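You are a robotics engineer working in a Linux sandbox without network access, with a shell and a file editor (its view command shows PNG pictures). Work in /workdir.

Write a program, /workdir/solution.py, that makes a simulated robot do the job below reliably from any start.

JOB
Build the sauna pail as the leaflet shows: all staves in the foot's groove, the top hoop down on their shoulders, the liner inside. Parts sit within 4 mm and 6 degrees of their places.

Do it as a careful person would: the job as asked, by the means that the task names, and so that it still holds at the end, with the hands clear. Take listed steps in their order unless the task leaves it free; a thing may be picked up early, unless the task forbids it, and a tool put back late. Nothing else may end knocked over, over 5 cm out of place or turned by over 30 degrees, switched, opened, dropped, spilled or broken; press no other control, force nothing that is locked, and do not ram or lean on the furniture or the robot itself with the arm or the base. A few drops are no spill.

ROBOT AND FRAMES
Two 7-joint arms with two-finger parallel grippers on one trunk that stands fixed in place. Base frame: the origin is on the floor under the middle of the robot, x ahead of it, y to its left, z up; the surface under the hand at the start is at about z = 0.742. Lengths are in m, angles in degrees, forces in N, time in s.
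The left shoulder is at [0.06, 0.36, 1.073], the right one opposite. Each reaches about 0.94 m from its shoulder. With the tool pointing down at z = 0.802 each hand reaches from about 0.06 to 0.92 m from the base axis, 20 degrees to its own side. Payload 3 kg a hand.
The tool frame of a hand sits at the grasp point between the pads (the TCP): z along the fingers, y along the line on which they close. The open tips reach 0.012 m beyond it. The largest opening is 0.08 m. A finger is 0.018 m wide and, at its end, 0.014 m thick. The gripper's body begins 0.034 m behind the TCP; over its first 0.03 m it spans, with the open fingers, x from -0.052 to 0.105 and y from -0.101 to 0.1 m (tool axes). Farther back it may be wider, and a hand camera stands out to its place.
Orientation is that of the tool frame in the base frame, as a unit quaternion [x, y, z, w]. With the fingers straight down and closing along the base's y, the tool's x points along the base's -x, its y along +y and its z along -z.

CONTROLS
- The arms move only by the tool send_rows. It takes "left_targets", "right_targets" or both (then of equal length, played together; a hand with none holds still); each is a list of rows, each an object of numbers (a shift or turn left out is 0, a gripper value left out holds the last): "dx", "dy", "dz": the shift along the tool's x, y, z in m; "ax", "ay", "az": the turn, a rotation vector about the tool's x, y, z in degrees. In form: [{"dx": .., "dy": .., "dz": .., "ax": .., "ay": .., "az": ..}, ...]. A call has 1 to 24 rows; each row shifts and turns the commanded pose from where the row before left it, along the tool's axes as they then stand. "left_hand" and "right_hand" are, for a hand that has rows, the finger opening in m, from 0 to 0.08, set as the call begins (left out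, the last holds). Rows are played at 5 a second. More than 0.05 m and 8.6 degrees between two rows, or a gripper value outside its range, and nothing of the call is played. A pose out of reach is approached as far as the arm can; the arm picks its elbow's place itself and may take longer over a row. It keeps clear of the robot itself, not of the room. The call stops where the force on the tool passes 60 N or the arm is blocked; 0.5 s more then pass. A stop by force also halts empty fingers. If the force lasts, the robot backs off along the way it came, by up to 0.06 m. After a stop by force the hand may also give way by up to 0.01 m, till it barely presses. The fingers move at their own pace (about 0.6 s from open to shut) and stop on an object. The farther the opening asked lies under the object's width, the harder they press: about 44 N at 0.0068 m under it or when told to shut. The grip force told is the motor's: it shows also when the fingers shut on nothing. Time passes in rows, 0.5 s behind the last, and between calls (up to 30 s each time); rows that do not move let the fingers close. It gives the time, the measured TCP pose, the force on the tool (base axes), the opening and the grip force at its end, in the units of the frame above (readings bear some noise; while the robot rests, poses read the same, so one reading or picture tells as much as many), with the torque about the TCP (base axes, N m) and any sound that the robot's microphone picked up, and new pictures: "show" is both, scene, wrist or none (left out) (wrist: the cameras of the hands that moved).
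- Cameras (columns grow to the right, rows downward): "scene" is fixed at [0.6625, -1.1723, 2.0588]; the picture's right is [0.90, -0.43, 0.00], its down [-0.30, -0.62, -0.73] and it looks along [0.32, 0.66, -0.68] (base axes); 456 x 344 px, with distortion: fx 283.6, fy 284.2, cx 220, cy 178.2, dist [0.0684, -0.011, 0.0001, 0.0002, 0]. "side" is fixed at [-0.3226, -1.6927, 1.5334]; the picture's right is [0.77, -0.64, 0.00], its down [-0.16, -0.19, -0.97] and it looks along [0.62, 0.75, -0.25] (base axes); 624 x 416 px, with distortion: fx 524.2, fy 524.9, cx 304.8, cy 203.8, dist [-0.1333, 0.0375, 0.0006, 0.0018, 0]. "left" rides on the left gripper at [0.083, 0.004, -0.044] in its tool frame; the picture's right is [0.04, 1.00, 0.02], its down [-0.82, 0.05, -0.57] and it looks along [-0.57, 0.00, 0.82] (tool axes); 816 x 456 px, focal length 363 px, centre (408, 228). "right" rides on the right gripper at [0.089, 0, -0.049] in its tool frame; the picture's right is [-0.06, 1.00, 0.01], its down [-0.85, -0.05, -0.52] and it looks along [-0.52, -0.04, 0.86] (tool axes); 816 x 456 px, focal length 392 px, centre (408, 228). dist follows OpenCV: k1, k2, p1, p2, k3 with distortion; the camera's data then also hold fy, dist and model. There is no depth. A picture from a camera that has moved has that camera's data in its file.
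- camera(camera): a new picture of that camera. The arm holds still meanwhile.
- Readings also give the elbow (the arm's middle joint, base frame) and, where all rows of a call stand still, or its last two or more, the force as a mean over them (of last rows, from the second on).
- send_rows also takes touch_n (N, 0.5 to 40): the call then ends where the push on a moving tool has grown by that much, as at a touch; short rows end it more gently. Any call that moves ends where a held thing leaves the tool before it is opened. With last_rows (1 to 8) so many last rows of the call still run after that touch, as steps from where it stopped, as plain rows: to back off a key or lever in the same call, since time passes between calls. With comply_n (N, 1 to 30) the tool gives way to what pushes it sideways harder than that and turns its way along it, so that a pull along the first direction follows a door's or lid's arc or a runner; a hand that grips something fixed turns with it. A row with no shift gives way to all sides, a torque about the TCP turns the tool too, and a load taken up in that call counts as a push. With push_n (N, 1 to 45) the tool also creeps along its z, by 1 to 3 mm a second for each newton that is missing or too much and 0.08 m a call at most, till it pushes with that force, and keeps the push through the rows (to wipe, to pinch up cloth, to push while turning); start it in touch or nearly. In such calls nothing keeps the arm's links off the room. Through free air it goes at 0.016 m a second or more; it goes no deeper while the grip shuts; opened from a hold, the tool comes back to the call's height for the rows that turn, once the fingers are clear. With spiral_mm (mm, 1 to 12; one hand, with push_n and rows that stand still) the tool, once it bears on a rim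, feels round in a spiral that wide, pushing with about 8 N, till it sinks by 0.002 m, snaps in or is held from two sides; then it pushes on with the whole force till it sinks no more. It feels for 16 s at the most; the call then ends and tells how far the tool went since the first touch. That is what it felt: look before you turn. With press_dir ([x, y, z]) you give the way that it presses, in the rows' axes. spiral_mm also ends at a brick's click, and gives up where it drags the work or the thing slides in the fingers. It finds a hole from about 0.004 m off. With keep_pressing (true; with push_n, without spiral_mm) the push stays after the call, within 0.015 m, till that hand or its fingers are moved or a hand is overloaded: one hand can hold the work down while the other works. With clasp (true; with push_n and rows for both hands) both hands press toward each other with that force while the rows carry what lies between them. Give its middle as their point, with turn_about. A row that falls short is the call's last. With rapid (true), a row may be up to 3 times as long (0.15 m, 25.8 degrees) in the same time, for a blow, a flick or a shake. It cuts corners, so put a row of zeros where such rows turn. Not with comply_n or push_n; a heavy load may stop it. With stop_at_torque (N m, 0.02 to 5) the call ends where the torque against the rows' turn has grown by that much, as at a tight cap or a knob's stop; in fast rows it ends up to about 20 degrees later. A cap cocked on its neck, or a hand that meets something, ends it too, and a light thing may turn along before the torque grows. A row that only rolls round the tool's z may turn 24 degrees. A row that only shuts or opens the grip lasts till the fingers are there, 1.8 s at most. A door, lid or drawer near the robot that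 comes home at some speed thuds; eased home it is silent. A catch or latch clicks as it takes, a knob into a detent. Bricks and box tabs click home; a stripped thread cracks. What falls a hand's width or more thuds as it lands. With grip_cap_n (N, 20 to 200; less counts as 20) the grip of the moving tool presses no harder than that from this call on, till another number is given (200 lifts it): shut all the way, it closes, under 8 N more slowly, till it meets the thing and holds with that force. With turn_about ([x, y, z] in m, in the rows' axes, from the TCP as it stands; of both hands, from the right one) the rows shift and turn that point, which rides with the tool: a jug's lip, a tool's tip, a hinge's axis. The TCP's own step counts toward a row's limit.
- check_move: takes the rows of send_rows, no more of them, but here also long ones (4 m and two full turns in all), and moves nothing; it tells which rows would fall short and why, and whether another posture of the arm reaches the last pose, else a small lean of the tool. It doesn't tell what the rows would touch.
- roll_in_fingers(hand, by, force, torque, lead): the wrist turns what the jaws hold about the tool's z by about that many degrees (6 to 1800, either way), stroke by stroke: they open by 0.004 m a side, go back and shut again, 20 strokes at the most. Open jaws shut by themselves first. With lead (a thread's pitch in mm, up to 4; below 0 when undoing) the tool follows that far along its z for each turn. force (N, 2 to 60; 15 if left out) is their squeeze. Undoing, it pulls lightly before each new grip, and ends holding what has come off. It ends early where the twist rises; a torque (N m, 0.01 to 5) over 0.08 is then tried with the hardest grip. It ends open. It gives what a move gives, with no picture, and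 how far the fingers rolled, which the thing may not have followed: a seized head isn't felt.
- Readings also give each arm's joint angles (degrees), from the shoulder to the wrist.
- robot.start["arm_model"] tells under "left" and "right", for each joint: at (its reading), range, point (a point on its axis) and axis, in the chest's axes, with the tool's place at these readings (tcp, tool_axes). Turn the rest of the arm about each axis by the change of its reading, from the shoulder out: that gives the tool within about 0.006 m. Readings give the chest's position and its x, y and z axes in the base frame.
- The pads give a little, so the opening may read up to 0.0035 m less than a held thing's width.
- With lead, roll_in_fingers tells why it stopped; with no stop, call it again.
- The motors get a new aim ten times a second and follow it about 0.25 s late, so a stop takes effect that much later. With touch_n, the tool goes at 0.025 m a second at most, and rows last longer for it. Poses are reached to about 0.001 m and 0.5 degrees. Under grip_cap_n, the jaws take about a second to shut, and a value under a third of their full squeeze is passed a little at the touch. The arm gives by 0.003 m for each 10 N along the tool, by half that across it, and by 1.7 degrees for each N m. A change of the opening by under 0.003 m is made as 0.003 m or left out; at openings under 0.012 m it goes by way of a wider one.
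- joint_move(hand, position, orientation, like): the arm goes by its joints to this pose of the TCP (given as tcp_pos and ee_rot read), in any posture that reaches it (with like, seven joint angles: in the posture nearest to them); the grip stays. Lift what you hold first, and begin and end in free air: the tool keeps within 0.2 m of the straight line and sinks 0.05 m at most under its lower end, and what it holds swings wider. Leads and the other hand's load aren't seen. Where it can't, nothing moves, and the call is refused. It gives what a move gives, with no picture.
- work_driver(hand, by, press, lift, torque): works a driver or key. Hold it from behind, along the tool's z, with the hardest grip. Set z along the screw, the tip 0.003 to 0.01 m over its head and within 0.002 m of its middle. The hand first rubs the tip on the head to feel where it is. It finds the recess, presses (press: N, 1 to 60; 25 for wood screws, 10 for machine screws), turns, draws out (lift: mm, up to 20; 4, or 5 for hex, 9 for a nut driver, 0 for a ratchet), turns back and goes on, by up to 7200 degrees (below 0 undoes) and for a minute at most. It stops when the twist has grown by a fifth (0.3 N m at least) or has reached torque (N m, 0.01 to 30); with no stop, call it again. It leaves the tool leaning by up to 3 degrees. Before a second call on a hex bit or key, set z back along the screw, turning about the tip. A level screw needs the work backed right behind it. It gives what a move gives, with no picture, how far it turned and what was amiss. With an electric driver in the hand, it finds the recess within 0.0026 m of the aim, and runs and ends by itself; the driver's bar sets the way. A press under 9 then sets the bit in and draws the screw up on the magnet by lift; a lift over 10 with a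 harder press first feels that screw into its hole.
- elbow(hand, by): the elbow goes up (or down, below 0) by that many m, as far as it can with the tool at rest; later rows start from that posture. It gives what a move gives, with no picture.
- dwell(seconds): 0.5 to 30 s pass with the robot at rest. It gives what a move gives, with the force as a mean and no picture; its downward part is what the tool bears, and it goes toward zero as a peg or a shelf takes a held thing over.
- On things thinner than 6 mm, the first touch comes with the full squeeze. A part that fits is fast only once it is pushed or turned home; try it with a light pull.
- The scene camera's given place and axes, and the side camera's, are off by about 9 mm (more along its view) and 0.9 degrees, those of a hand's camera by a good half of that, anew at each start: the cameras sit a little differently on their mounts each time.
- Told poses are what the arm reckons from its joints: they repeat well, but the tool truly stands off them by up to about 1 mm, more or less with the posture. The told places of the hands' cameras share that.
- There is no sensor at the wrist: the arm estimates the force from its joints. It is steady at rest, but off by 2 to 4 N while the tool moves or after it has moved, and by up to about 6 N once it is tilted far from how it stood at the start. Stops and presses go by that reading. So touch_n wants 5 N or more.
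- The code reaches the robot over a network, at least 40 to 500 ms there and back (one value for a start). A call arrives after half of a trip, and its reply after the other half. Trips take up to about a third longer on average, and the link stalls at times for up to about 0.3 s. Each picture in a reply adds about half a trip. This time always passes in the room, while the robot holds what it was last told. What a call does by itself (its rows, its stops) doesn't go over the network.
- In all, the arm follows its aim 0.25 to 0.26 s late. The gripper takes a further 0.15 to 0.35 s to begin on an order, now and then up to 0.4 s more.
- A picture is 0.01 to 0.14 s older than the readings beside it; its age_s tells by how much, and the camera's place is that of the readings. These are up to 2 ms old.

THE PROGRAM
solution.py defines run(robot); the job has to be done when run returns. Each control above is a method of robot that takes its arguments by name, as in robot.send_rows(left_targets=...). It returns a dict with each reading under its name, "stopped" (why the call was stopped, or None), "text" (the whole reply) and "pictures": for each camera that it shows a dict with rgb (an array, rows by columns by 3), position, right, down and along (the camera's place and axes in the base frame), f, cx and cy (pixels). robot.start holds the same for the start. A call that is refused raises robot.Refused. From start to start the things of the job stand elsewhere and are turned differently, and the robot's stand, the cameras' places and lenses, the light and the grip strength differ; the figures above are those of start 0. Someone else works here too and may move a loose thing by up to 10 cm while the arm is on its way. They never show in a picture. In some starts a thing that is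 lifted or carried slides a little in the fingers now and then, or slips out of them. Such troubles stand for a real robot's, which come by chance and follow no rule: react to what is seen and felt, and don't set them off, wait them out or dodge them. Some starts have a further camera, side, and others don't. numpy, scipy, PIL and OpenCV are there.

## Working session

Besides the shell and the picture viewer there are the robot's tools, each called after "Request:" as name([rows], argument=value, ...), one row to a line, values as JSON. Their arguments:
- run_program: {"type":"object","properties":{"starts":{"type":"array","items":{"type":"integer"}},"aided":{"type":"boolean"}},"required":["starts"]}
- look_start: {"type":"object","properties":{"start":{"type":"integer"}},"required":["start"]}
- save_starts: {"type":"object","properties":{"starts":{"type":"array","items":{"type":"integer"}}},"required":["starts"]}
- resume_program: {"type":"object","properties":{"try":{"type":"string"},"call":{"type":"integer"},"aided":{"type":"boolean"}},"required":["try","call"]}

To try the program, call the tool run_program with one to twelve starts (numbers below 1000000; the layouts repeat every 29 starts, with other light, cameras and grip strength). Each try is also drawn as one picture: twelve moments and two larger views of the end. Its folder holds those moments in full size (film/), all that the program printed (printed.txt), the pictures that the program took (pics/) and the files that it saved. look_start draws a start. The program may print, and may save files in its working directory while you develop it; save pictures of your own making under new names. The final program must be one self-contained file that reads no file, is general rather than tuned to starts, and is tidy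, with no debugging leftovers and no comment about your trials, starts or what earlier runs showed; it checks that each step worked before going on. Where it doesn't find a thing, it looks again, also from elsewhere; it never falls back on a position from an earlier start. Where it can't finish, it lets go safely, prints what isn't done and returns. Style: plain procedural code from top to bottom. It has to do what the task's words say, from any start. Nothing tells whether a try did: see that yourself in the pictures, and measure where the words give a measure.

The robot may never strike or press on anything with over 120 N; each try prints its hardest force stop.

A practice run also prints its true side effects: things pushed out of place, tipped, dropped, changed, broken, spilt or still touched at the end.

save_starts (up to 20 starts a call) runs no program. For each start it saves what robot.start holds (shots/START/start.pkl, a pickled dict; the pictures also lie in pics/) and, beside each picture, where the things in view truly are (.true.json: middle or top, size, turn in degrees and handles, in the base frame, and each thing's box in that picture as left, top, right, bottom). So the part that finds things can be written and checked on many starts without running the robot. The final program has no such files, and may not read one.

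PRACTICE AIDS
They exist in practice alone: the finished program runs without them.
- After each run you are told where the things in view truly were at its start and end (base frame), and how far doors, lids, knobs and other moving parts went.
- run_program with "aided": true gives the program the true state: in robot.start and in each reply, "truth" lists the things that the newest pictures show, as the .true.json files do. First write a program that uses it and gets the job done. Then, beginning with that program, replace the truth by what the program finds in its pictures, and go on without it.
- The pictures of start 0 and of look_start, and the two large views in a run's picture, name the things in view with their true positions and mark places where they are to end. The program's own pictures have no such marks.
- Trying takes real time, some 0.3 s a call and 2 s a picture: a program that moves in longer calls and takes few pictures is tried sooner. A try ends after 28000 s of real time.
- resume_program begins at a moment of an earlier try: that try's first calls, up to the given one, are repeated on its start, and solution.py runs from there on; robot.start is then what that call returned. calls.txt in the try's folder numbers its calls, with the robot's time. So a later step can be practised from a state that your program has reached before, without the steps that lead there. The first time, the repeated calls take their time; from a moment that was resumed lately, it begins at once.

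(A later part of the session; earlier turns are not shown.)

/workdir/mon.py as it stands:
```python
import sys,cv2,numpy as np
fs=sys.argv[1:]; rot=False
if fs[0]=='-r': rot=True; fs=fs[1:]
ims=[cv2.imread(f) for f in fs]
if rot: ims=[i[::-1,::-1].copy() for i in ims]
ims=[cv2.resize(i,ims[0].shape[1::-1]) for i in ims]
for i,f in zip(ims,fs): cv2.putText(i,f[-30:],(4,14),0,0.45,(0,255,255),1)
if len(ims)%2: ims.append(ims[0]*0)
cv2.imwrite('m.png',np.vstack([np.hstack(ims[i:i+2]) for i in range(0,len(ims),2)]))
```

```bash
cd /workdir; cp solution.py dev/explore2.py; cut -c1-130 runs/004_start1/printed.txt | head -32; tail -3 runs/004_start1/printed.txt | sed 's/.truth.*//' ; ls runs/004_start1/pics/*.png | xargs -n1 basename | tr '\n' ' '; python3 mon.py -r $(ls runs/004_start1/pics/*right.png | sed -n 2,5p)
```

```text
go left [0.55 0.05 1.  ] err [ 0.1  0.2 -0.4] [0.11 0.11 0.  ] None [14.5, 10.3, 18.5, 116.9, -4.1, 53.4, 35.2]
go right [ 0.5828 -0.224   1.0654] err [ 0.4 -0.3 -0.6] [ 0.03 -0.14 -0.11] None [19.3, 6.0, -21.8, 119.6, 57.0, 79.6, -125.9]
go left [0.55 0.05 1.  ] err [0.  0.1 0.2] [-0.08  0.08  0.16] None [55.2, 10.5, -23.8, 117.0, 5.4, 53.4, 118.6]
go right [ 0.5657 -0.1053  1.0507] err [ 0.1 -0.3  0.8] [-0.16  0.02  0.25] None [26.1, 5.7, -14.0, 122.4, 63.6, 68.0, -121.7]
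go right [ 0.5828 -0.224   1.0654] err [-1.2 -0.2 -0.8] [ 0.46 -0.11 -0.29] None [17.5, 5.7, -20.0, 120.0, 57.3, 79.4, -126.1]
go left [0.5  0.35 1.05] err [-0.2 -0.1  1.4] [ 0.34  0.23 -0.23] None [43.5, -22.4, -39.9, 139.7, -16.8, 59.2, 14.5]
go right [ 0.7733 -0.0851  0.9629] err [-0.3 -0.8 -1.2] [0.05 0.41 0.01] None [35.0, 49.7, -23.4, 62.6, 18.7, 71.5, -85.8]
go right [ 0.7    -0.0599  0.9629] err [0.  0.8 0. ] [-0.1  -0.31  0.41] None [50.8, 38.6, -33.2, 85.3, 22.4, 62.6, -41.3]
go right [0.6659 0.0097 0.9629] err [ 0.1  0.1 -0.3] [-0.12  0.11 -0.4 ] None [61.2, 41.6, -39.8, 83.7, 28.0, 65.0, 8.0]
go right [0.6911 0.083  0.9629] err [ 0.1 -0.2 -0.8] [-0.15  0.29 -0.11] None [56.9, 56.6, -40.8, 57.6, 34.1, 76.5, 58.3]
go right [0.7607 0.1171 0.9629] err [-42.7 -20.6   0.6] [ 0.18 -0.15 26.49] None [43.7, 71.7, -38.2, 24.2, 36.0, 88.7, 83.5]
go right [0.7263 0.0178 0.8835] err [-0.3 -0.7 -0. ] [0.22 0.13 0.18] None [45.0, 55.3, -24.9, 65.3, 22.9, 64.0, 10.4]
go right [0.7625 0.0227 0.8359] err [0.4 1.5 0.3] [-0.34 -0.03  0.06] None [37.7, 72.2, -22.7, 39.8, 22.5, 71.0, 13.7]
go right [0.724  0.0165 0.8253] err [18.6  2.9  4.9] [ 0.98 -7.68 -0.  ] None [33.8, 78.8, -20.3, 25.9, 22.3, 83.9, 15.6]
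go right [0.6969 0.0125 0.8329] err [-0.4 -0.5  0.5] [ 0.26  0.12 -0.13] None [58.4, 49.2, -28.9, 97.8, 28.8, 17.0, 7.8]
go right [0.6659 0.0097 0.9629] err [ 0.7  0.8 -0.8] [ 0.    0.   -0.05] None [55.1, 38.9, -31.1, 84.0, 21.4, 63.1, 11.0]
go right [ 0.7771 -0.2641  0.9533] err [ 0.5 -0.2  0. ] [-0.04 -0.11 -0.11] None [35.8, 44.9, -39.3, 79.6, 29.3, 65.8, 28.9]
go right [ 0.7591 -0.3104  0.9533] err [-0.2  0.   0.6] [-0.25  0.21  0.18] None [30.6, 38.3, -33.8, 87.4, 22.9, 61.5, -17.8]
go right [ 0.7791 -0.3559  0.9533] err [-0.5 -0.6 -0.4] [ 0.   -0.26  0.26] None [20.2, 39.8, -26.4, 82.2, 18.7, 62.2, -63.9]
go right [ 0.8254 -0.3739  0.9533] err [-0.   0.8  1.3] [-0.01  0.16 -0.4 ] None [9.1, 49.3, -16.6, 62.6, 13.2, 70.0, -105.1]
go right [ 0.8709 -0.3539  0.9533] err [-9.5 -3.4 -0.5] [ 0.14  0.07 -7.33] None [2.3, 69.3, -8.4, 25.4, 8.2, 85.6, -138.0]
go right [ 0.736  -0.415   0.9055] err [-0.3 -0.4  0.3] [-0.31  0.09 -0.26] None [-9.2, 29.5, 1.1, 106.2, 44.1, 38.1, -96.1]
go right [ 0.5  -0.4   1.05] err [ 0.1 -1.5 -0.4] [ 0.34 -0.34  0.  ] None [1.1, -17.0, -6.3, 140.4, -1.8, 56.2, -3.9]
go left [0.6343 0.3257 0.8634] err [ 0.7 -0.3  1.1] [-0.22 -0.13 -0.05] None [38.8, 27.4, -35.5, 120.9, 25.4, 39.0, -4.9]
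go left [0.6411 0.3309 0.8634] err [ 0.2 -0.5  0.2] [-0.18  0.18 -0.25] None [30.7, 26.3, -28.0, 119.8, 19.8, 38.4, -46.9]
go left [0.6497 0.3297 0.8634] err [-0.5 -0.2 -0.1] [ 0.35 -0.3   0.24] None [21.9, 25.6, -19.0, 118.7, 12.7, 37.4, -86.2]
go left [0.6405 0.3957 0.8663] err [-0.3 -0.1 -0.3] [-0.3  -0.23  0.18] None [-0.1, 24.4, -8.7, 118.5, 42.9, 45.4, -121.7]
go left [0.607  0.2008 0.9061] err [-0.3  0.2 -0.7] [ 0.31  0.27 -0.25] None [10.4, 15.7, 1.6, 126.9, 49.3, 37.1, -109.5]
go left [0.5828 0.1938 0.9061] err [ 0.1  0.6 -0.4] [-0.41  0.06  0.39] None [14.9, 11.2, 5.3, 136.3, 67.3, 15.4, -93.9]
go left [0.5734 0.172  0.9016] err [0.2 0.5 0. ] [ 0.29 -0.25 -0.27] None [28.8, 14.1, 1.5, 138.5, 65.2, -5.6, -57.6]
go left [0.5712 0.152  0.8941] err [-0.3 -0.6  1. ] [-0.13  0.3   0.11] None [92.7, 36.0, -56.3, 136.8, 66.0, 1.0, -9.1]
go left [0.631  0.1611 0.9215] err [-0.6 -0.2 -0.1] [ 0.32 -0.08 -0.16] None [69.1, 41.9, -60.1, 104.0, 42.0, 69.7, 1.2]
{'stopped': None, 'text': 'left hand would fall short: row 2, 3 (row 2: the arm is stretched; short by 0.194 m and 0.0 degrees; no clear posture reaches the last pose from here)', 'left hand would fall short': 'row 2, 3 (row 2: the arm is stretched; short by 0.194 m and 0.0 degrees; no clear posture reaches the last pose from here)', 
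{'stopped': None, 'text': 'every row is in reach', 'every row is in reach': '', 
{'stopped': None, 'text': 'every row is in reach', 'every row is in reach': '', 
000_left.png 000_right.png 000_scene.png 000_side.png 004_right.png 006_right.png 009_right.png 011_right.png 015_right.png 018_right.png 020_right.png 022_right.png 025_right.png 027_right.png 030_right.png 032_right.png 034_right.png 037_right.png 039_right.png 042_right.png 044_right.png 047_right.png 049_right.png 052_right.png 055_left.png 058_left.png 060_left.png 063_left.png 065_left.png 067_left.png 070_left.png 072_left.png 074_left.png 
```

View /workdir/m.png

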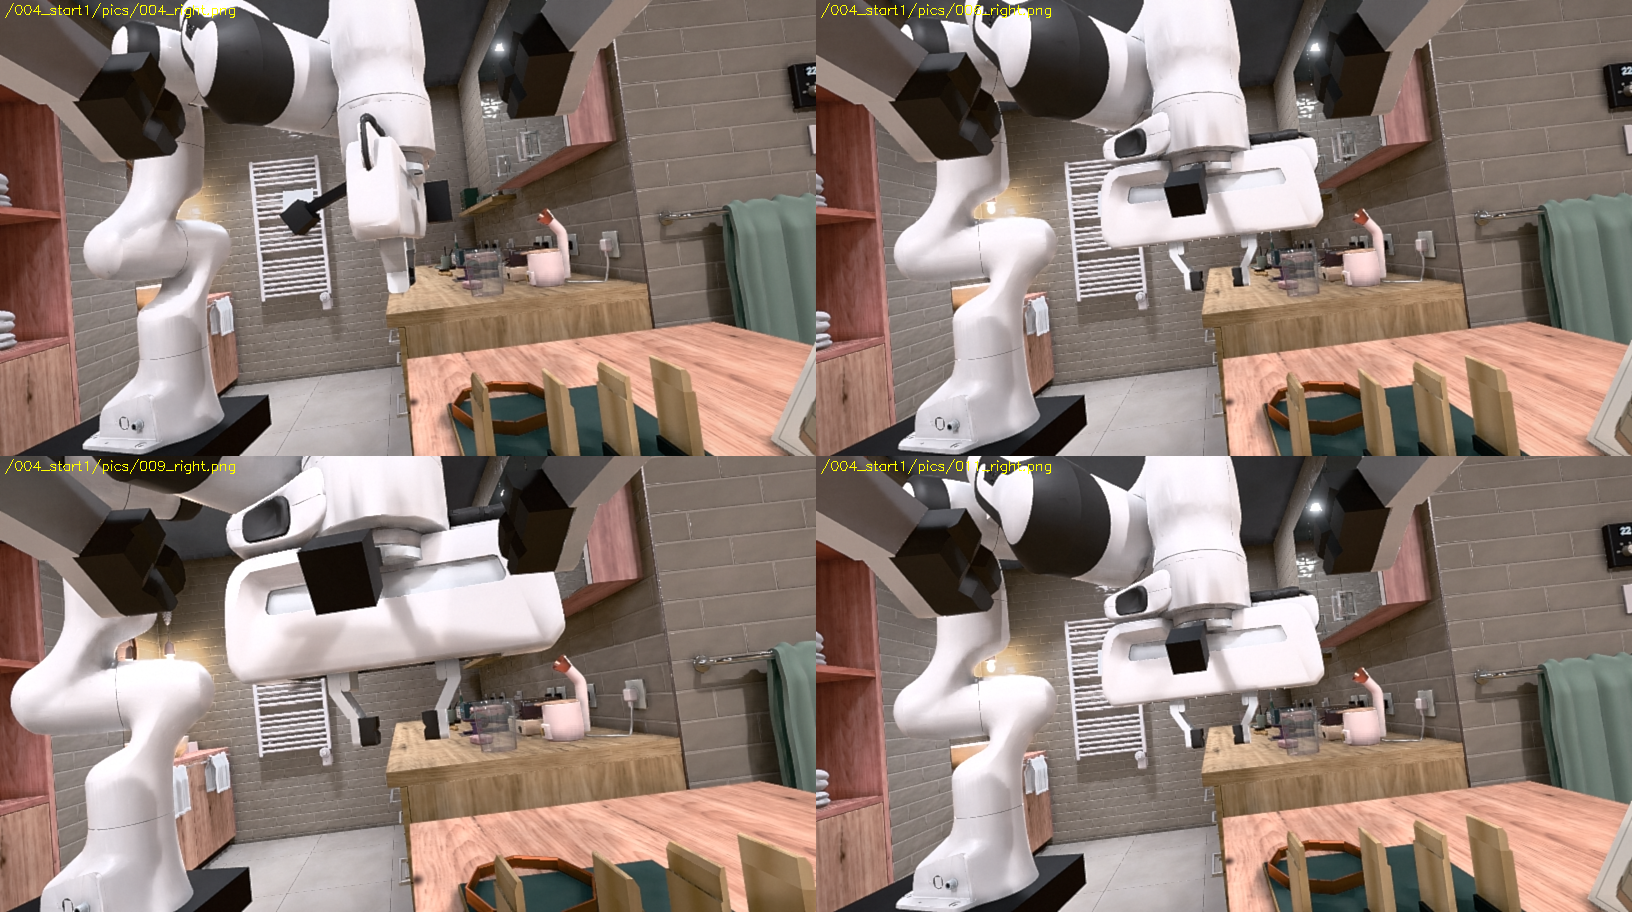

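```bash
cd /workdir; cat > dev/ba.py <<'E'
import numpy as np,cv2,json,glob,sys
from scipy.spatial.transform import Rotation as Rot
from scipy.optimize import least_squares
def load(f):
    j=json.load(open(f[:-4]+'.json'))
    return dict(f=j['f'],c=np.array([j['cx'],j['cy']]),p=np.array(j['position']),R=Rot.from_matrix(np.array([j['right'],j['down'],j['along']]).T).as_matrix(),im=cv2.imread(f),name=f)
def corr(v,x):
    w=dict(v); w['p']=v['p']+v['R']@x[:3]; w['R']=v['R']@Rot.from_rotvec(x[3:6]).as_matrix()
    if len(x)>6: w['f']=v['f']*(1+x[6])
    if len(x)>8: w['c']=v['c']+x[7:9]*1000
    if len(x)>9: w['k']=x[9]
    return w
def rays(v,uv):
    n=(np.atleast_2d(uv)-v['c'])/v['f']; n=n*(1+v.get('k',0)*(n**2).sum(1,keepdims=True))
    d=np.c_[n,np.ones(len(n))]@v['R'].T
    return d/np.linalg.norm(d,axis=1,keepdims=True)
def proj(v,P):
    q=(np.atleast_2d(P)-v['p'])@v['R']; return q[:,:2]/q[:,2:]*v['f']+v['c']
def calib(V,n=6,verbose=True):
    s=cv2.SIFT_create(3000,contrastThreshold=0.015,enable_precise_upscale=True)
    for v in V:
        if 'kp' not in v:
            k,d=s.detectAndCompute(cv2.cvtColor(v['im'],cv2.COLOR_BGR2GRAY),None); v['kp']=np.array([a.pt for a in k]); v['d']=d
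    M=[]
    for i in range(len(V)):
        for j in range(i):
            if np.linalg.norm(V[i]['p']-V[j]['p'])<0.03: continue
            m=[a for a,b in cv2.BFMatcher().knnMatch(V[i]['d'],V[j]['d'],k=2) if a.distance<0.75*b.distance]
            if len(m)<5: continue
            a=V[i]['kp'][[q.queryIdx for q in m]];b=V[j]['kp'][[q.trainIdx for q in m]]
            k=np.linalg.norm(a-b,axis=1)>3
            M.append([i,j,a[k],b[k]])
    def res(x,split=False):
        W=[corr(v,x) for v in V]; o=[]
        for i,j,a,b in M:
            t=W[i]['p']-W[j]['p']; ra=rays(W[i],a); rb=rays(W[j],b)
            na=np.cross(t,ra); nb=np.cross(t,rb)
            o.append((na*rb).sum(1)/np.sqrt((na**2).sum(1)+(nb**2).sum(1))*V[0]['f'])
        return o if split else np.concatenate(o)
    x=np.zeros(n)
    for sc in (5,2,1,.4):
        x=least_squares(res,x,loss='cauchy',f_scale=sc,x_scale=0.01).x
    r=res(x)
    if verbose: print(np.round(x*1000,2),len(r),(abs(r)<1).sum(),np.median(abs(r[abs(r)<2])))
    return x
if __name__=='__main__':
    for h in ('right','left'):
        V=[load(f) for f in sorted(glob.glob(sys.argv[1]+f'/pics/*_{h}.png'))]
        if len(V)>3:
            for n in (6,7,9,10): calib(V,n)
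E
python3 dev/ba.py runs/004_start1; python3 dev/ba.py runs/003_start0
```

```text
[-5.140e+00  2.720e+00 -1.000e-02 -4.300e+00 -1.144e+01  9.860e+00] 12339 2586 0.236178472477513
[ -4.81   3.11  -3.2   -5.37 -12.15  10.13   4.89] 12339 2560 0.2328058755934367
[ 1.62456052e+08 -2.13178710e+07  8.32660650e+05  9.79000000e+00
 -2.98610000e+03 -1.24205000e+03  5.63817620e+06 -1.61780479e+08
 -2.10352699e+07] 12339 12339 8.483463669833993e-05
[-6.37896053e+06 -5.78672294e+06 -6.23203778e+06 -1.93780000e+03
 -1.06222000e+03 -3.47450000e+02  3.05714400e+04 -1.00930881e+07
 -5.55846700e+04 -0.00000000e+00] 12339 12339 0.0017375849529079632
[-1.95  2.15 -3.3  -8.62  6.79 -2.62] 2846 612 0.2555542507070609
[-2.64478622e+08  2.41415314e+07 -2.78409171e+07 -4.64360000e+02
  1.42715000e+03 -6.57490000e+02  7.36159909e+08] 2846 2846 9.04297922232083e-05
[-7.32667654e+07  8.43003253e+06 -8.79411352e+06  5.89600000e+01
  2.73789000e+03  1.16743000e+03  4.13669950e+05  6.85842271e+07
  1.45592033e+06] 2846 2846 0.00014767424330399868
[-1.08178937e+06 -5.00119590e+05 -1.38849802e+06 -8.91180000e+02
  2.08163000e+03  8.32710000e+02  6.24055800e+04  2.17901857e+06
  2.31542700e+05  2.00000000e-02] 2846 2846 0.0068187182736005394
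[  2.32  -2.04   4.6   16.18 -12.05   0.78] 4883 2091 0.20148927494836646
[  1.97  -2.31   2.18  14.62 -11.76   0.77   6.97] 4883 2098 0.1981796798956525
[  0.2   -3.33 -24.62 -64.53 -10.82   0.8   84.47  -1.24  32.13] 4883 1952 0.22934514935749092
[  1.33  -3.65 -18.11 -46.89 -11.6    0.42  69.77  -0.56  24.71  -0.81] 4883 2001 0.21710051341461561
```

```bash
cd /workdir; python3 - <<'E'
s=open('dev/ba.py').read()
s=s.replace('''    x=np.zeros(n)
    for sc in (5,2,1,.4):
        x=least_squares(res,x,loss='cauchy',f_scale=sc,x_scale=0.01).x
''','''    x=np.zeros(6); M0=[list(m) for m in M]
    for sc in (5,2,1,.4,.3):
        M[:]=M0
        M[:]=[[i,j,a[abs(r)<4*sc],b[abs(r)<4*sc]] for (i,j,a,b),r in zip(M0,res(x,True)) if (abs(r)<4*sc).sum()>=8]
        if sc<1 and len(x)<n: x=np.r_[x,np.zeros(n-6)]
        o=least_squares(res,x,loss='cauchy',f_scale=sc,x_scale=0.01); x=o.x
''').replace("np.round(x*1000,2),len(r)","np.round(x*1000,2).tolist(),round(o.cost,1),len(r)")
open('dev/ba.py','w').write(s)
E
python3 dev/ba.py runs/004_start1; python3 dev/ba.py runs/003_start0; python3 mon.py -r runs/004_start1/pics/{030,034,042,052}_right.png runs/004_start1/pics/{055,063}_left.png
```

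```text
[-5.12, 2.77, -0.3, -4.49, -11.43, 9.59] 71.1 2400 2333 0.20374479002391105
[-5.15, 2.73, -1.09, -4.76, -11.34, 9.6, 1.8] 70.3 2398 2331 0.1983926117582378
[-5.31, 2.7, -1.04, -5.23, -12.75, 9.72, 1.23, -0.89, 0.27] 69.1 2394 2328 0.19157131950603273
[-5.31, 2.7, -1.04, -5.22, -12.75, 9.72, 1.22, -0.89, 0.26, -0.02] 69.1 2394 2328 0.19152677769383367
[-1.52, 2.47, -3.06, -8.51, 5.68, -2.17] 17.3 575 556 0.19096053221825307
[-1.54, 2.4, -3.42, -8.86, 5.8, -2.23, 1.4] 17.4 576 557 0.19661223831131544
[-1.59, 2.48, -3.31, -7.54, 5.52, -2.05, 0.88, -0.22, -0.47] 17.5 577 558 0.1998068472956849
[-1.53, 2.47, -2.03, -5.19, 4.72, -1.88, -0.62, -0.45, -1.34, 2.95] 16.9 576 560 0.18822698354971
[2.83, -1.38, 4.13, 16.87, -13.03, 0.62] 51.6 2039 2000 0.18555796462166238
[2.61, -1.51, 3.12, 16.08, -12.7, 0.61, 3.24] 51.9 2044 2007 0.1826243854746882
[5.58, -2.89, 3.42, 5.98, -10.93, -0.63, 8.6, 3.24, 4.55] 49.2 2042 2000 0.1599225660894826
[5.36, -2.86, 3.33, 6.64, -12.06, -0.57, 8.76, 2.61, 4.18, 1.64] 48.9 2041 2002 0.15978597959022112
```

View /workdir/m.png

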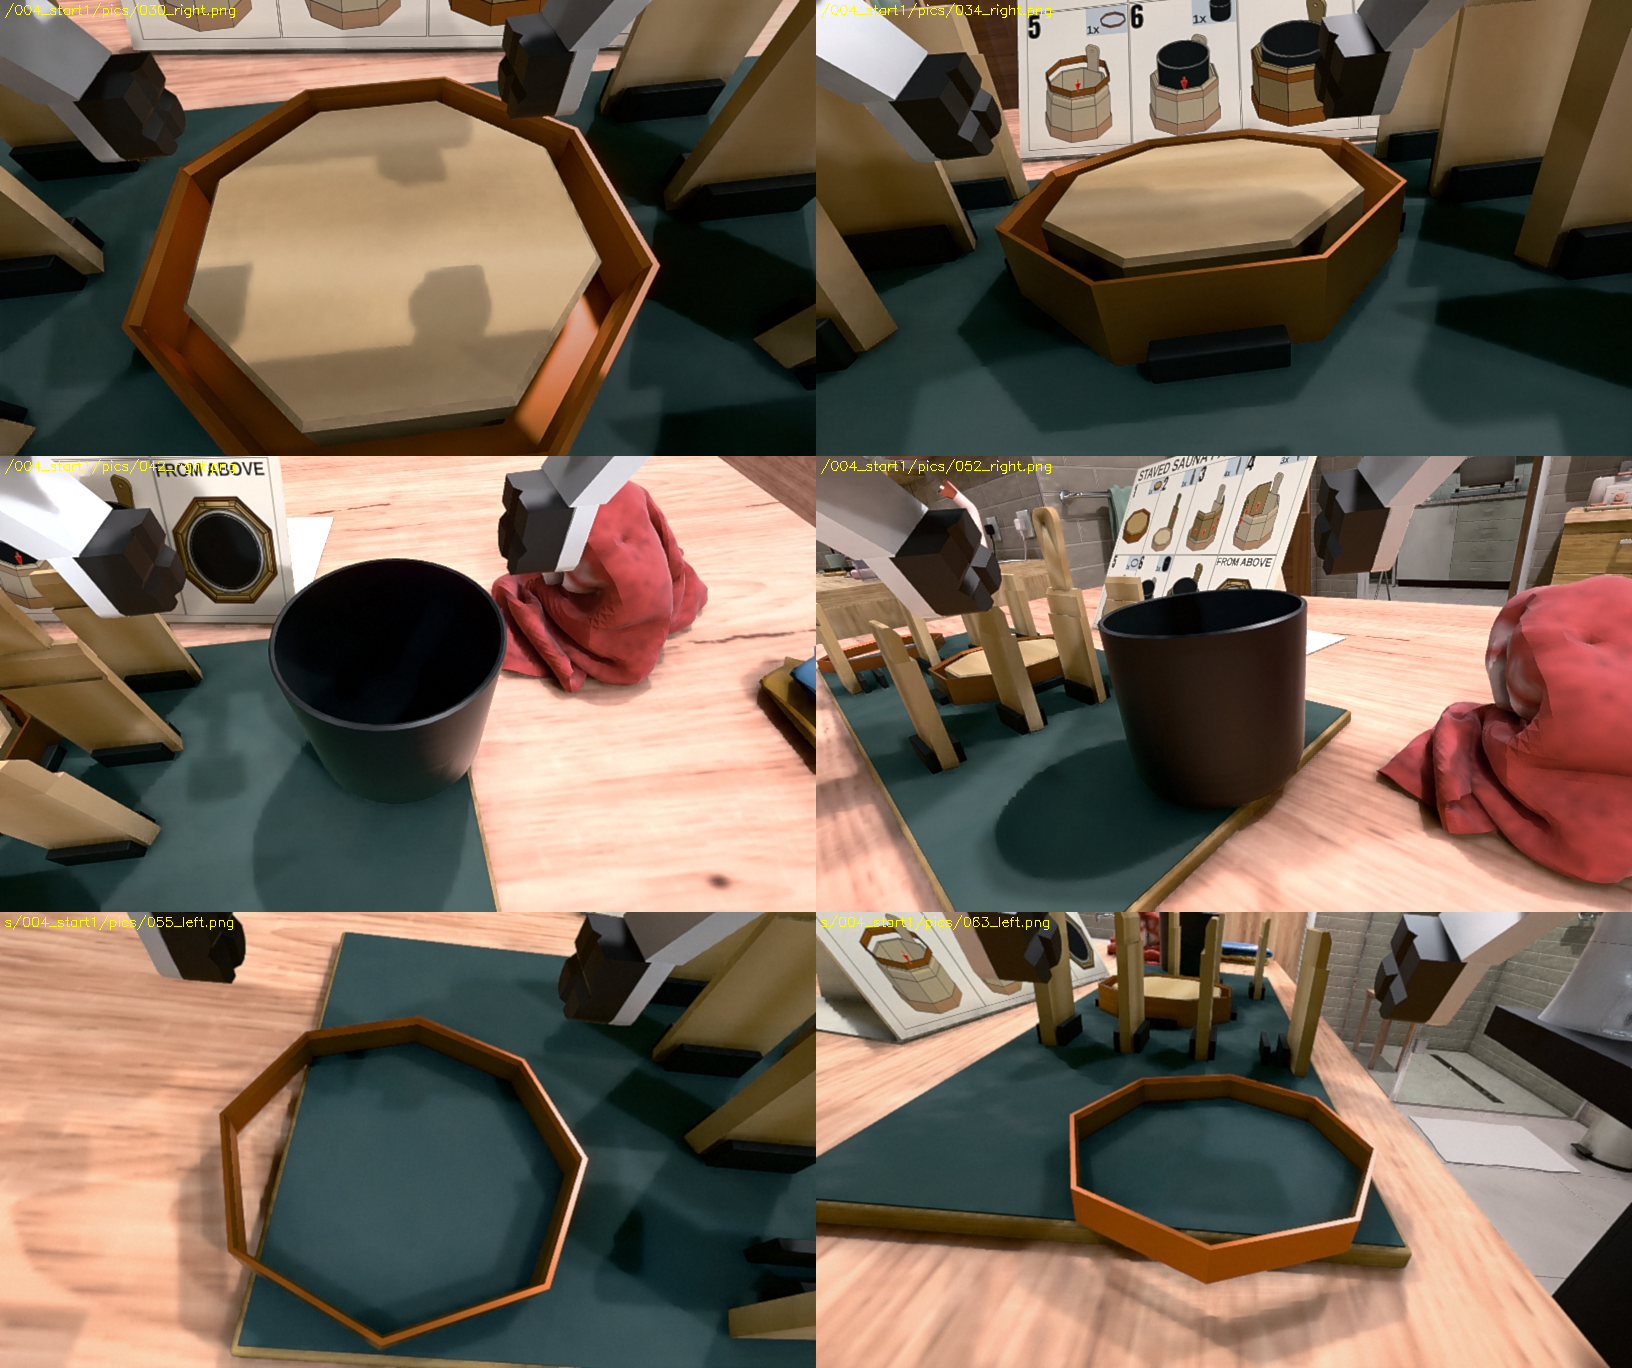

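```bash
cd /workdir; sed -i "s/c=np.array(\[j\['cx'\],j\['cy'\]\])/c=np.array([j['cx'],j['cy']])-0.5/" dev/ba.py; cat > dev/g1.py <<'E'
import sys; sys.path.insert(0,'dev')
from ba import *
import pickle
A={}
for h in ('right','left'):
    V=[load(f) for f in sorted(glob.glob(f'runs/004_start1/pics/*_{h}.png'))]
    x=calib(V)
    for v in V: A[int(v['name'].split('/')[-1][:3])]=corr(v,x)
pickle.dump(A,open('dev/A.pkl','wb'))
E
python3 dev/g1.py; cat > dev/rect.py <<'E'
import sys; sys.path.insert(0,'dev')
from ba import *
import pickle
A=pickle.load(open('dev/A.pkl','rb'))
def rect(v,o,ex,ey,xr,yr,s=6,g=10,k=1):
    xs=np.arange(xr[0],xr[1],1/s); ys=np.arange(yr[1],yr[0],-1/s)
    X,Y=np.meshgrid(xs,ys); P=np.array(o)+(X.reshape(-1,1)*ex+Y.reshape(-1,1)*np.array(ey))/1000*k
    uv=proj(v,P).astype(np.float32).reshape(*X.shape,2)
    im=cv2.remap(v['im'],uv,None,cv2.INTER_CUBIC); im=((im/255)**.7*255).astype(np.uint8); ov=im.copy()
    for x in range(int(np.ceil(xr[0]/g)*g),xr[1],g):
        c=int(round((x-xr[0])*s)); cv2.line(ov,(c,0),(c,9999),(255,255,0),1)
    for y in range(int(np.ceil(yr[0]/g)*g),yr[1],g):
        c=int(round((yr[1]-y)*s)); cv2.line(ov,(0,c),(9999,c),(255,255,0),1)
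    im=cv2.addWeighted(im,.7,ov,.3,0)
    for x in range(int(np.ceil(xr[0]/g)*g),xr[1],g): cv2.putText(im,str(x),(int((x-xr[0])*s)+1,10),0,.35,(0,0,255),1)
    for y in range(int(np.ceil(yr[0]/g)*g),yr[1],g): cv2.putText(im,str(y),(0,int((yr[1]-y)*s)-1),0,.35,(0,0,255),1)
    return im
def Rz(a): return Rot.from_euler('z',a,degrees=True).as_matrix()
if __name__=='__main__':
    G=[.55,.05,1.]
    a=rect(A[4],G,[-1,0,0],[0,0,1],(-80,130),(-20,160),4)
    b=rect(A[9],G,[-1,0,0],[0,0,1],(-110,110),(-20,160),4)
    cv2.imwrite('m.png',np.hstack([a,b]))
    R=Rz(-79); c=np.array([.608,.152,.755]); k=1.027
    ims=[rect(A[65],c+R@[-.027*k,0,0],R[:,1],[0,0,1],(-20,20),(-8,115),8,5,k),rect(A[63],c+R@[-.027*k,0,0],R[:,1],[0,0,1],(-20,20),(-8,115),8,5,k),rect(A[72],c+R@[0,-.005*k,0],R[:,0],[0,0,1],(-36,36),(-8,115),8,5,k)]
    R=Rz(-81); c=np.array([.803,-.124,.755])
    ims.append(rect(A[37],c,R[:,0],[0,0,1],(-36,36),(62,185),8,5,k))
    cv2.imwrite('z.png',np.hstack(ims))
E
python3 dev/rect.py
```

```text
[-5.25, 2.63, -0.44, -3.47, -12.15, 9.71] 69.8 2395 2328 0.19677988120228718
[-1.63, 2.55, -2.95, -7.2, 5.11, -1.88] 17.4 576 560 0.19610698462356319
```

View /workdir/m.png

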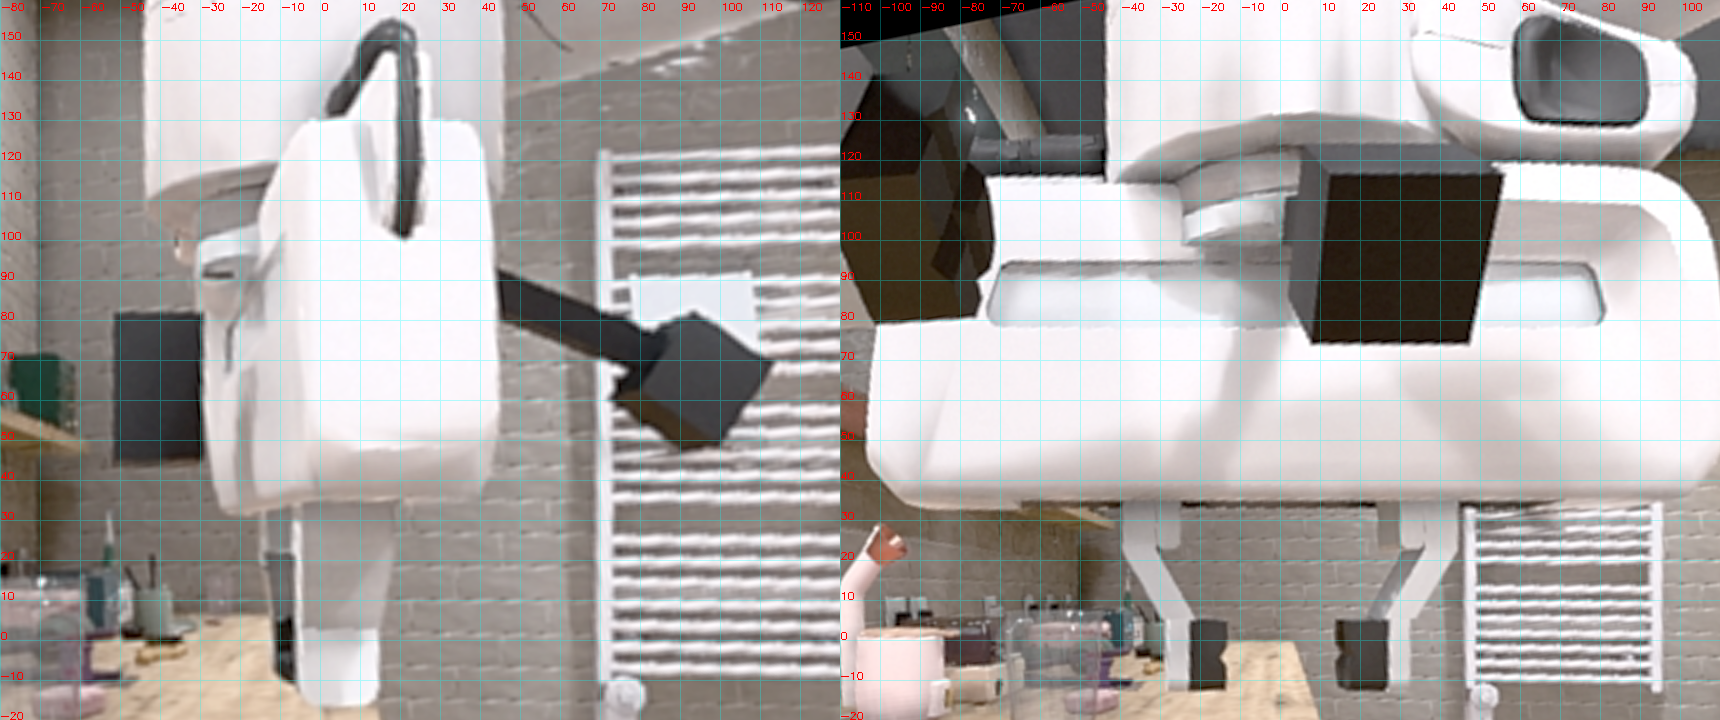

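View /workdir/z.png

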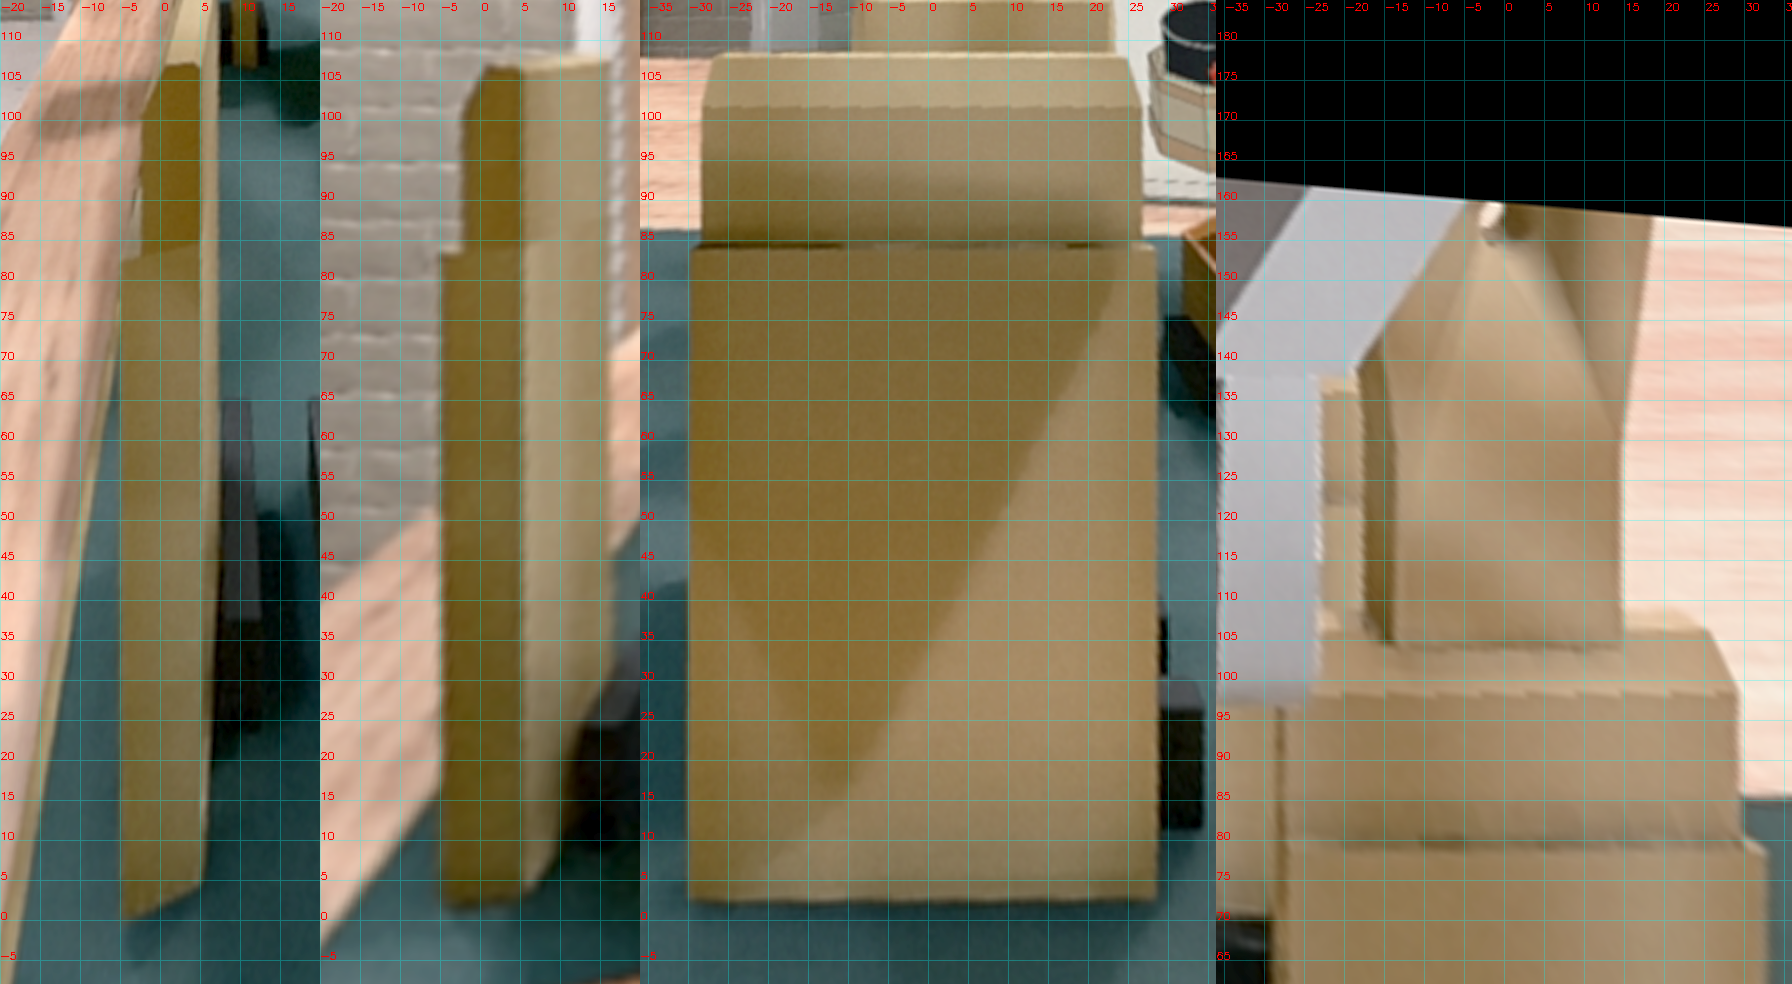

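```bash
cd /workdir; cat > dev/g2.py <<'E'
import sys; sys.path.insert(0,'dev')
from rect import *
from scipy.ndimage import map_coordinates as mc
# accumulate oriented gradient over (apothem, z) for a ring-shaped thing; each view is first re-centred
def grad(v):
    im=cv2.GaussianBlur((v['im']/255.)**.8,(0,0),0.7).astype(np.float32)
    return cv2.Sobel(im,-1,1,0)/8,cv2.Sobel(im,-1,0,1)/8
def acc(views,c,yaw,k,rs,zs,n=8,sel=None):
    Rr,Z=np.meshgrid(rs,zs); S=np.zeros(Rr.shape); N=S*0+1e-9
    for v in views:
        gx,gy=v.setdefault('g',None) or grad(v); v['g']=(gx,gy)
        for i in range(n):
            R=Rz(yaw+360/n*i)
            for t in ((-15,-8,0,8,15) if n==8 else (0,)):
                P=c+(Rr.reshape(-1,1)*R[:,0]+t*R[:,1]+Z.reshape(-1,1)*R[:,2])*k/1000
                u=proj(v,P); d=proj(v,P+R[:,1]*1e-3)-u; d/=np.linalg.norm(d,axis=1,keepdims=True)
                uu=u.astype(np.float32).reshape(*Rr.shape,2); d=d.reshape(*Rr.shape,2)
                g=cv2.remap(gx,uu,None,1)*d[...,1:]-cv2.remap(gy,uu,None,1)*d[...,:1]
                g=np.linalg.norm(g,axis=2); S+=g/(g+.05); N+=(uu[...,0]>0)&(uu[...,0]<816)&(uu[...,1]>0)&(uu[...,1]<456)
    return S/N
from scipy.optimize import minimize
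k=1.027; out=[]
for ids,c,yaw,rr,zr,n in (((15,18,20,22,25,27,30,32,34,37),[.767,.016,.755],-81,(54,80),(-4,34),8),((55,58,60,63),[.644,.32,.755],29,(62,78),(-10,28),8),((39,42,44,47,49,52),[.824,-.309,.755],0,(50,66),(74,112),40),((39,42,44,47,49,52),[.824,-.309,.755],0,(46,66),(-8,30),40)):
    V=[A[i] for i in ids]; c=np.array(c)
    if zr[0]!=-8: o=minimize(lambda x:-(acc(V,c+[x[0]/1e3,x[1]/1e3,0],yaw+x[2],k,np.arange(*rr,.7),np.arange(*zr,.7),n)**4).mean(),[0,0,0],method='Nelder-Mead',options=dict(initial_simplex=np.r_[np.zeros((1,3)),np.eye(3)*.7],maxfev=50)).x
    print(o)
    S=acc(V,c+[o[0]/1e3,o[1]/1e3,0],yaw+o[2],k,np.arange(*rr,.1),np.arange(zr[1],zr[0],-.1),n)
    im=cv2.applyColorMap(cv2.resize(((S-S.min())/np.ptp(S)*255).astype(np.uint8),None,fx=2,fy=2),cv2.COLORMAP_TURBO)
    from scipy.ndimage import maximum_filter
    for a,b in zip(*np.nonzero((maximum_filter(S,11)==S)&(S>S.min()+.45*np.ptp(S)))): print('  peak r %.1f z %.1f s %.2f'%(rr[0]+b/10,zr[1]-a/10,S[a,b]))
    for x in range(rr[0],rr[1],2): cv2.putText(im,str(x),((x-rr[0])*20,10),0,.35,(255,255,255)); im[::4,(x-rr[0])*20]=255
    for y in range(zr[1],zr[0],-2): cv2.putText(im,str(y),(0,(zr[1]-y)*20),0,.35,(255,255,255)); im[(zr[1]-y)*20,::4]=255
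    out.append(im)
cv2.imwrite('z.png',np.hstack(out))
E
python3 dev/g2.py
```

```text
[ 0.87734374 -0.02234223  0.66048476]
  peak r 63.4 z 34.0 s 0.42
  peak r 65.6 z 34.0 s 0.45
  peak r 69.5 z 32.8 s 0.45
  peak r 64.2 z 31.7 s 0.42
  peak r 73.3 z 29.9 s 0.63
  peak r 72.9 z 28.8 s 0.65
  peak r 74.7 z 28.7 s 0.73
  peak r 59.7 z 27.0 s 0.74
  peak r 71.6 z 25.7 s 0.55
  peak r 61.6 z 25.1 s 0.78
  peak r 73.3 z 23.7 s 0.50
  peak r 65.8 z 21.3 s 0.48
  peak r 78.6 z 21.0 s 0.42
  peak r 69.7 z 17.6 s 0.46
  peak r 71.5 z 15.1 s 0.42
  peak r 76.3 z 9.5 s 0.42
[ 1.03087811 -0.09719488  0.25196886]
  peak r 64.9 z 25.3 s 0.46
  peak r 70.7 z 24.5 s 0.40
  peak r 70.3 z 20.7 s 0.67
  peak r 70.6 z 18.5 s 0.73
  peak r 72.6 z 18.5 s 0.74
  peak r 72.4 z 17.0 s 0.67
  peak r 70.3 z 14.8 s 0.55
  peak r 76.3 z 13.7 s 0.42
  peak r 71.8 z 13.3 s 0.53
  peak r 77.9 z 12.0 s 0.43
  peak r 69.4 z 3.5 s 0.52
  peak r 71.1 z 0.5 s 0.52
  peak r 70.9 z -2.2 s 0.42
  peak r 74.3 z -2.5 s 0.41
  peak r 71.8 z -5.3 s 0.42
[ 0.45501268  0.32997797 -4.22073926]
  peak r 58.0 z 103.3 s 0.66
  peak r 56.5 z 102.0 s 0.72
  peak r 59.4 z 101.8 s 0.70
[ 0.45501268  0.32997797 -4.22073926]
  peak r 57.7 z 30.0 s 0.18
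  peak r 65.5 z 30.0 s 0.16
  peak r 65.7 z 28.6 s 0.16
  peak r 61.9 z 26.1 s 0.18
  peak r 64.5 z 25.9 s 0.16
  peak r 64.9 z 24.4 s 0.16
  peak r 61.6 z 23.6 s 0.18
  peak r 61.8 z 17.0 s 0.18
  peak r 65.1 z 16.5 s 0.16
  peak r 58.1 z 16.0 s 0.22
  peak r 64.0 z 14.7 s 0.16
  peak r 57.6 z 14.2 s 0.23
  peak r 65.7 z 12.8 s 0.15
  peak r 65.9 z 11.5 s 0.15
  peak r 56.8 z 11.3 s 0.23
  peak r 61.2 z 11.2 s 0.19
  peak r 56.3 z 9.5 s 0.23
  peak r 58.8 z 8.1 s 0.19
  peak r 61.3 z 6.1 s 0.17
  peak r 57.7 z 5.9 s 0.20
  peak r 54.7 z 3.9 s 0.20
  peak r 57.3 z 1.2 s 0.19
  peak r 53.3 z 0.8 s 0.21
  peak r 55.5 z -1.8 s 0.21
  peak r 61.5 z -2.7 s 0.15
  peak r 60.7 z -5.0 s 0.16
  peak r 53.3 z -7.9 s 0.19
  peak r 60.6 z -7.9 s 0.16
```

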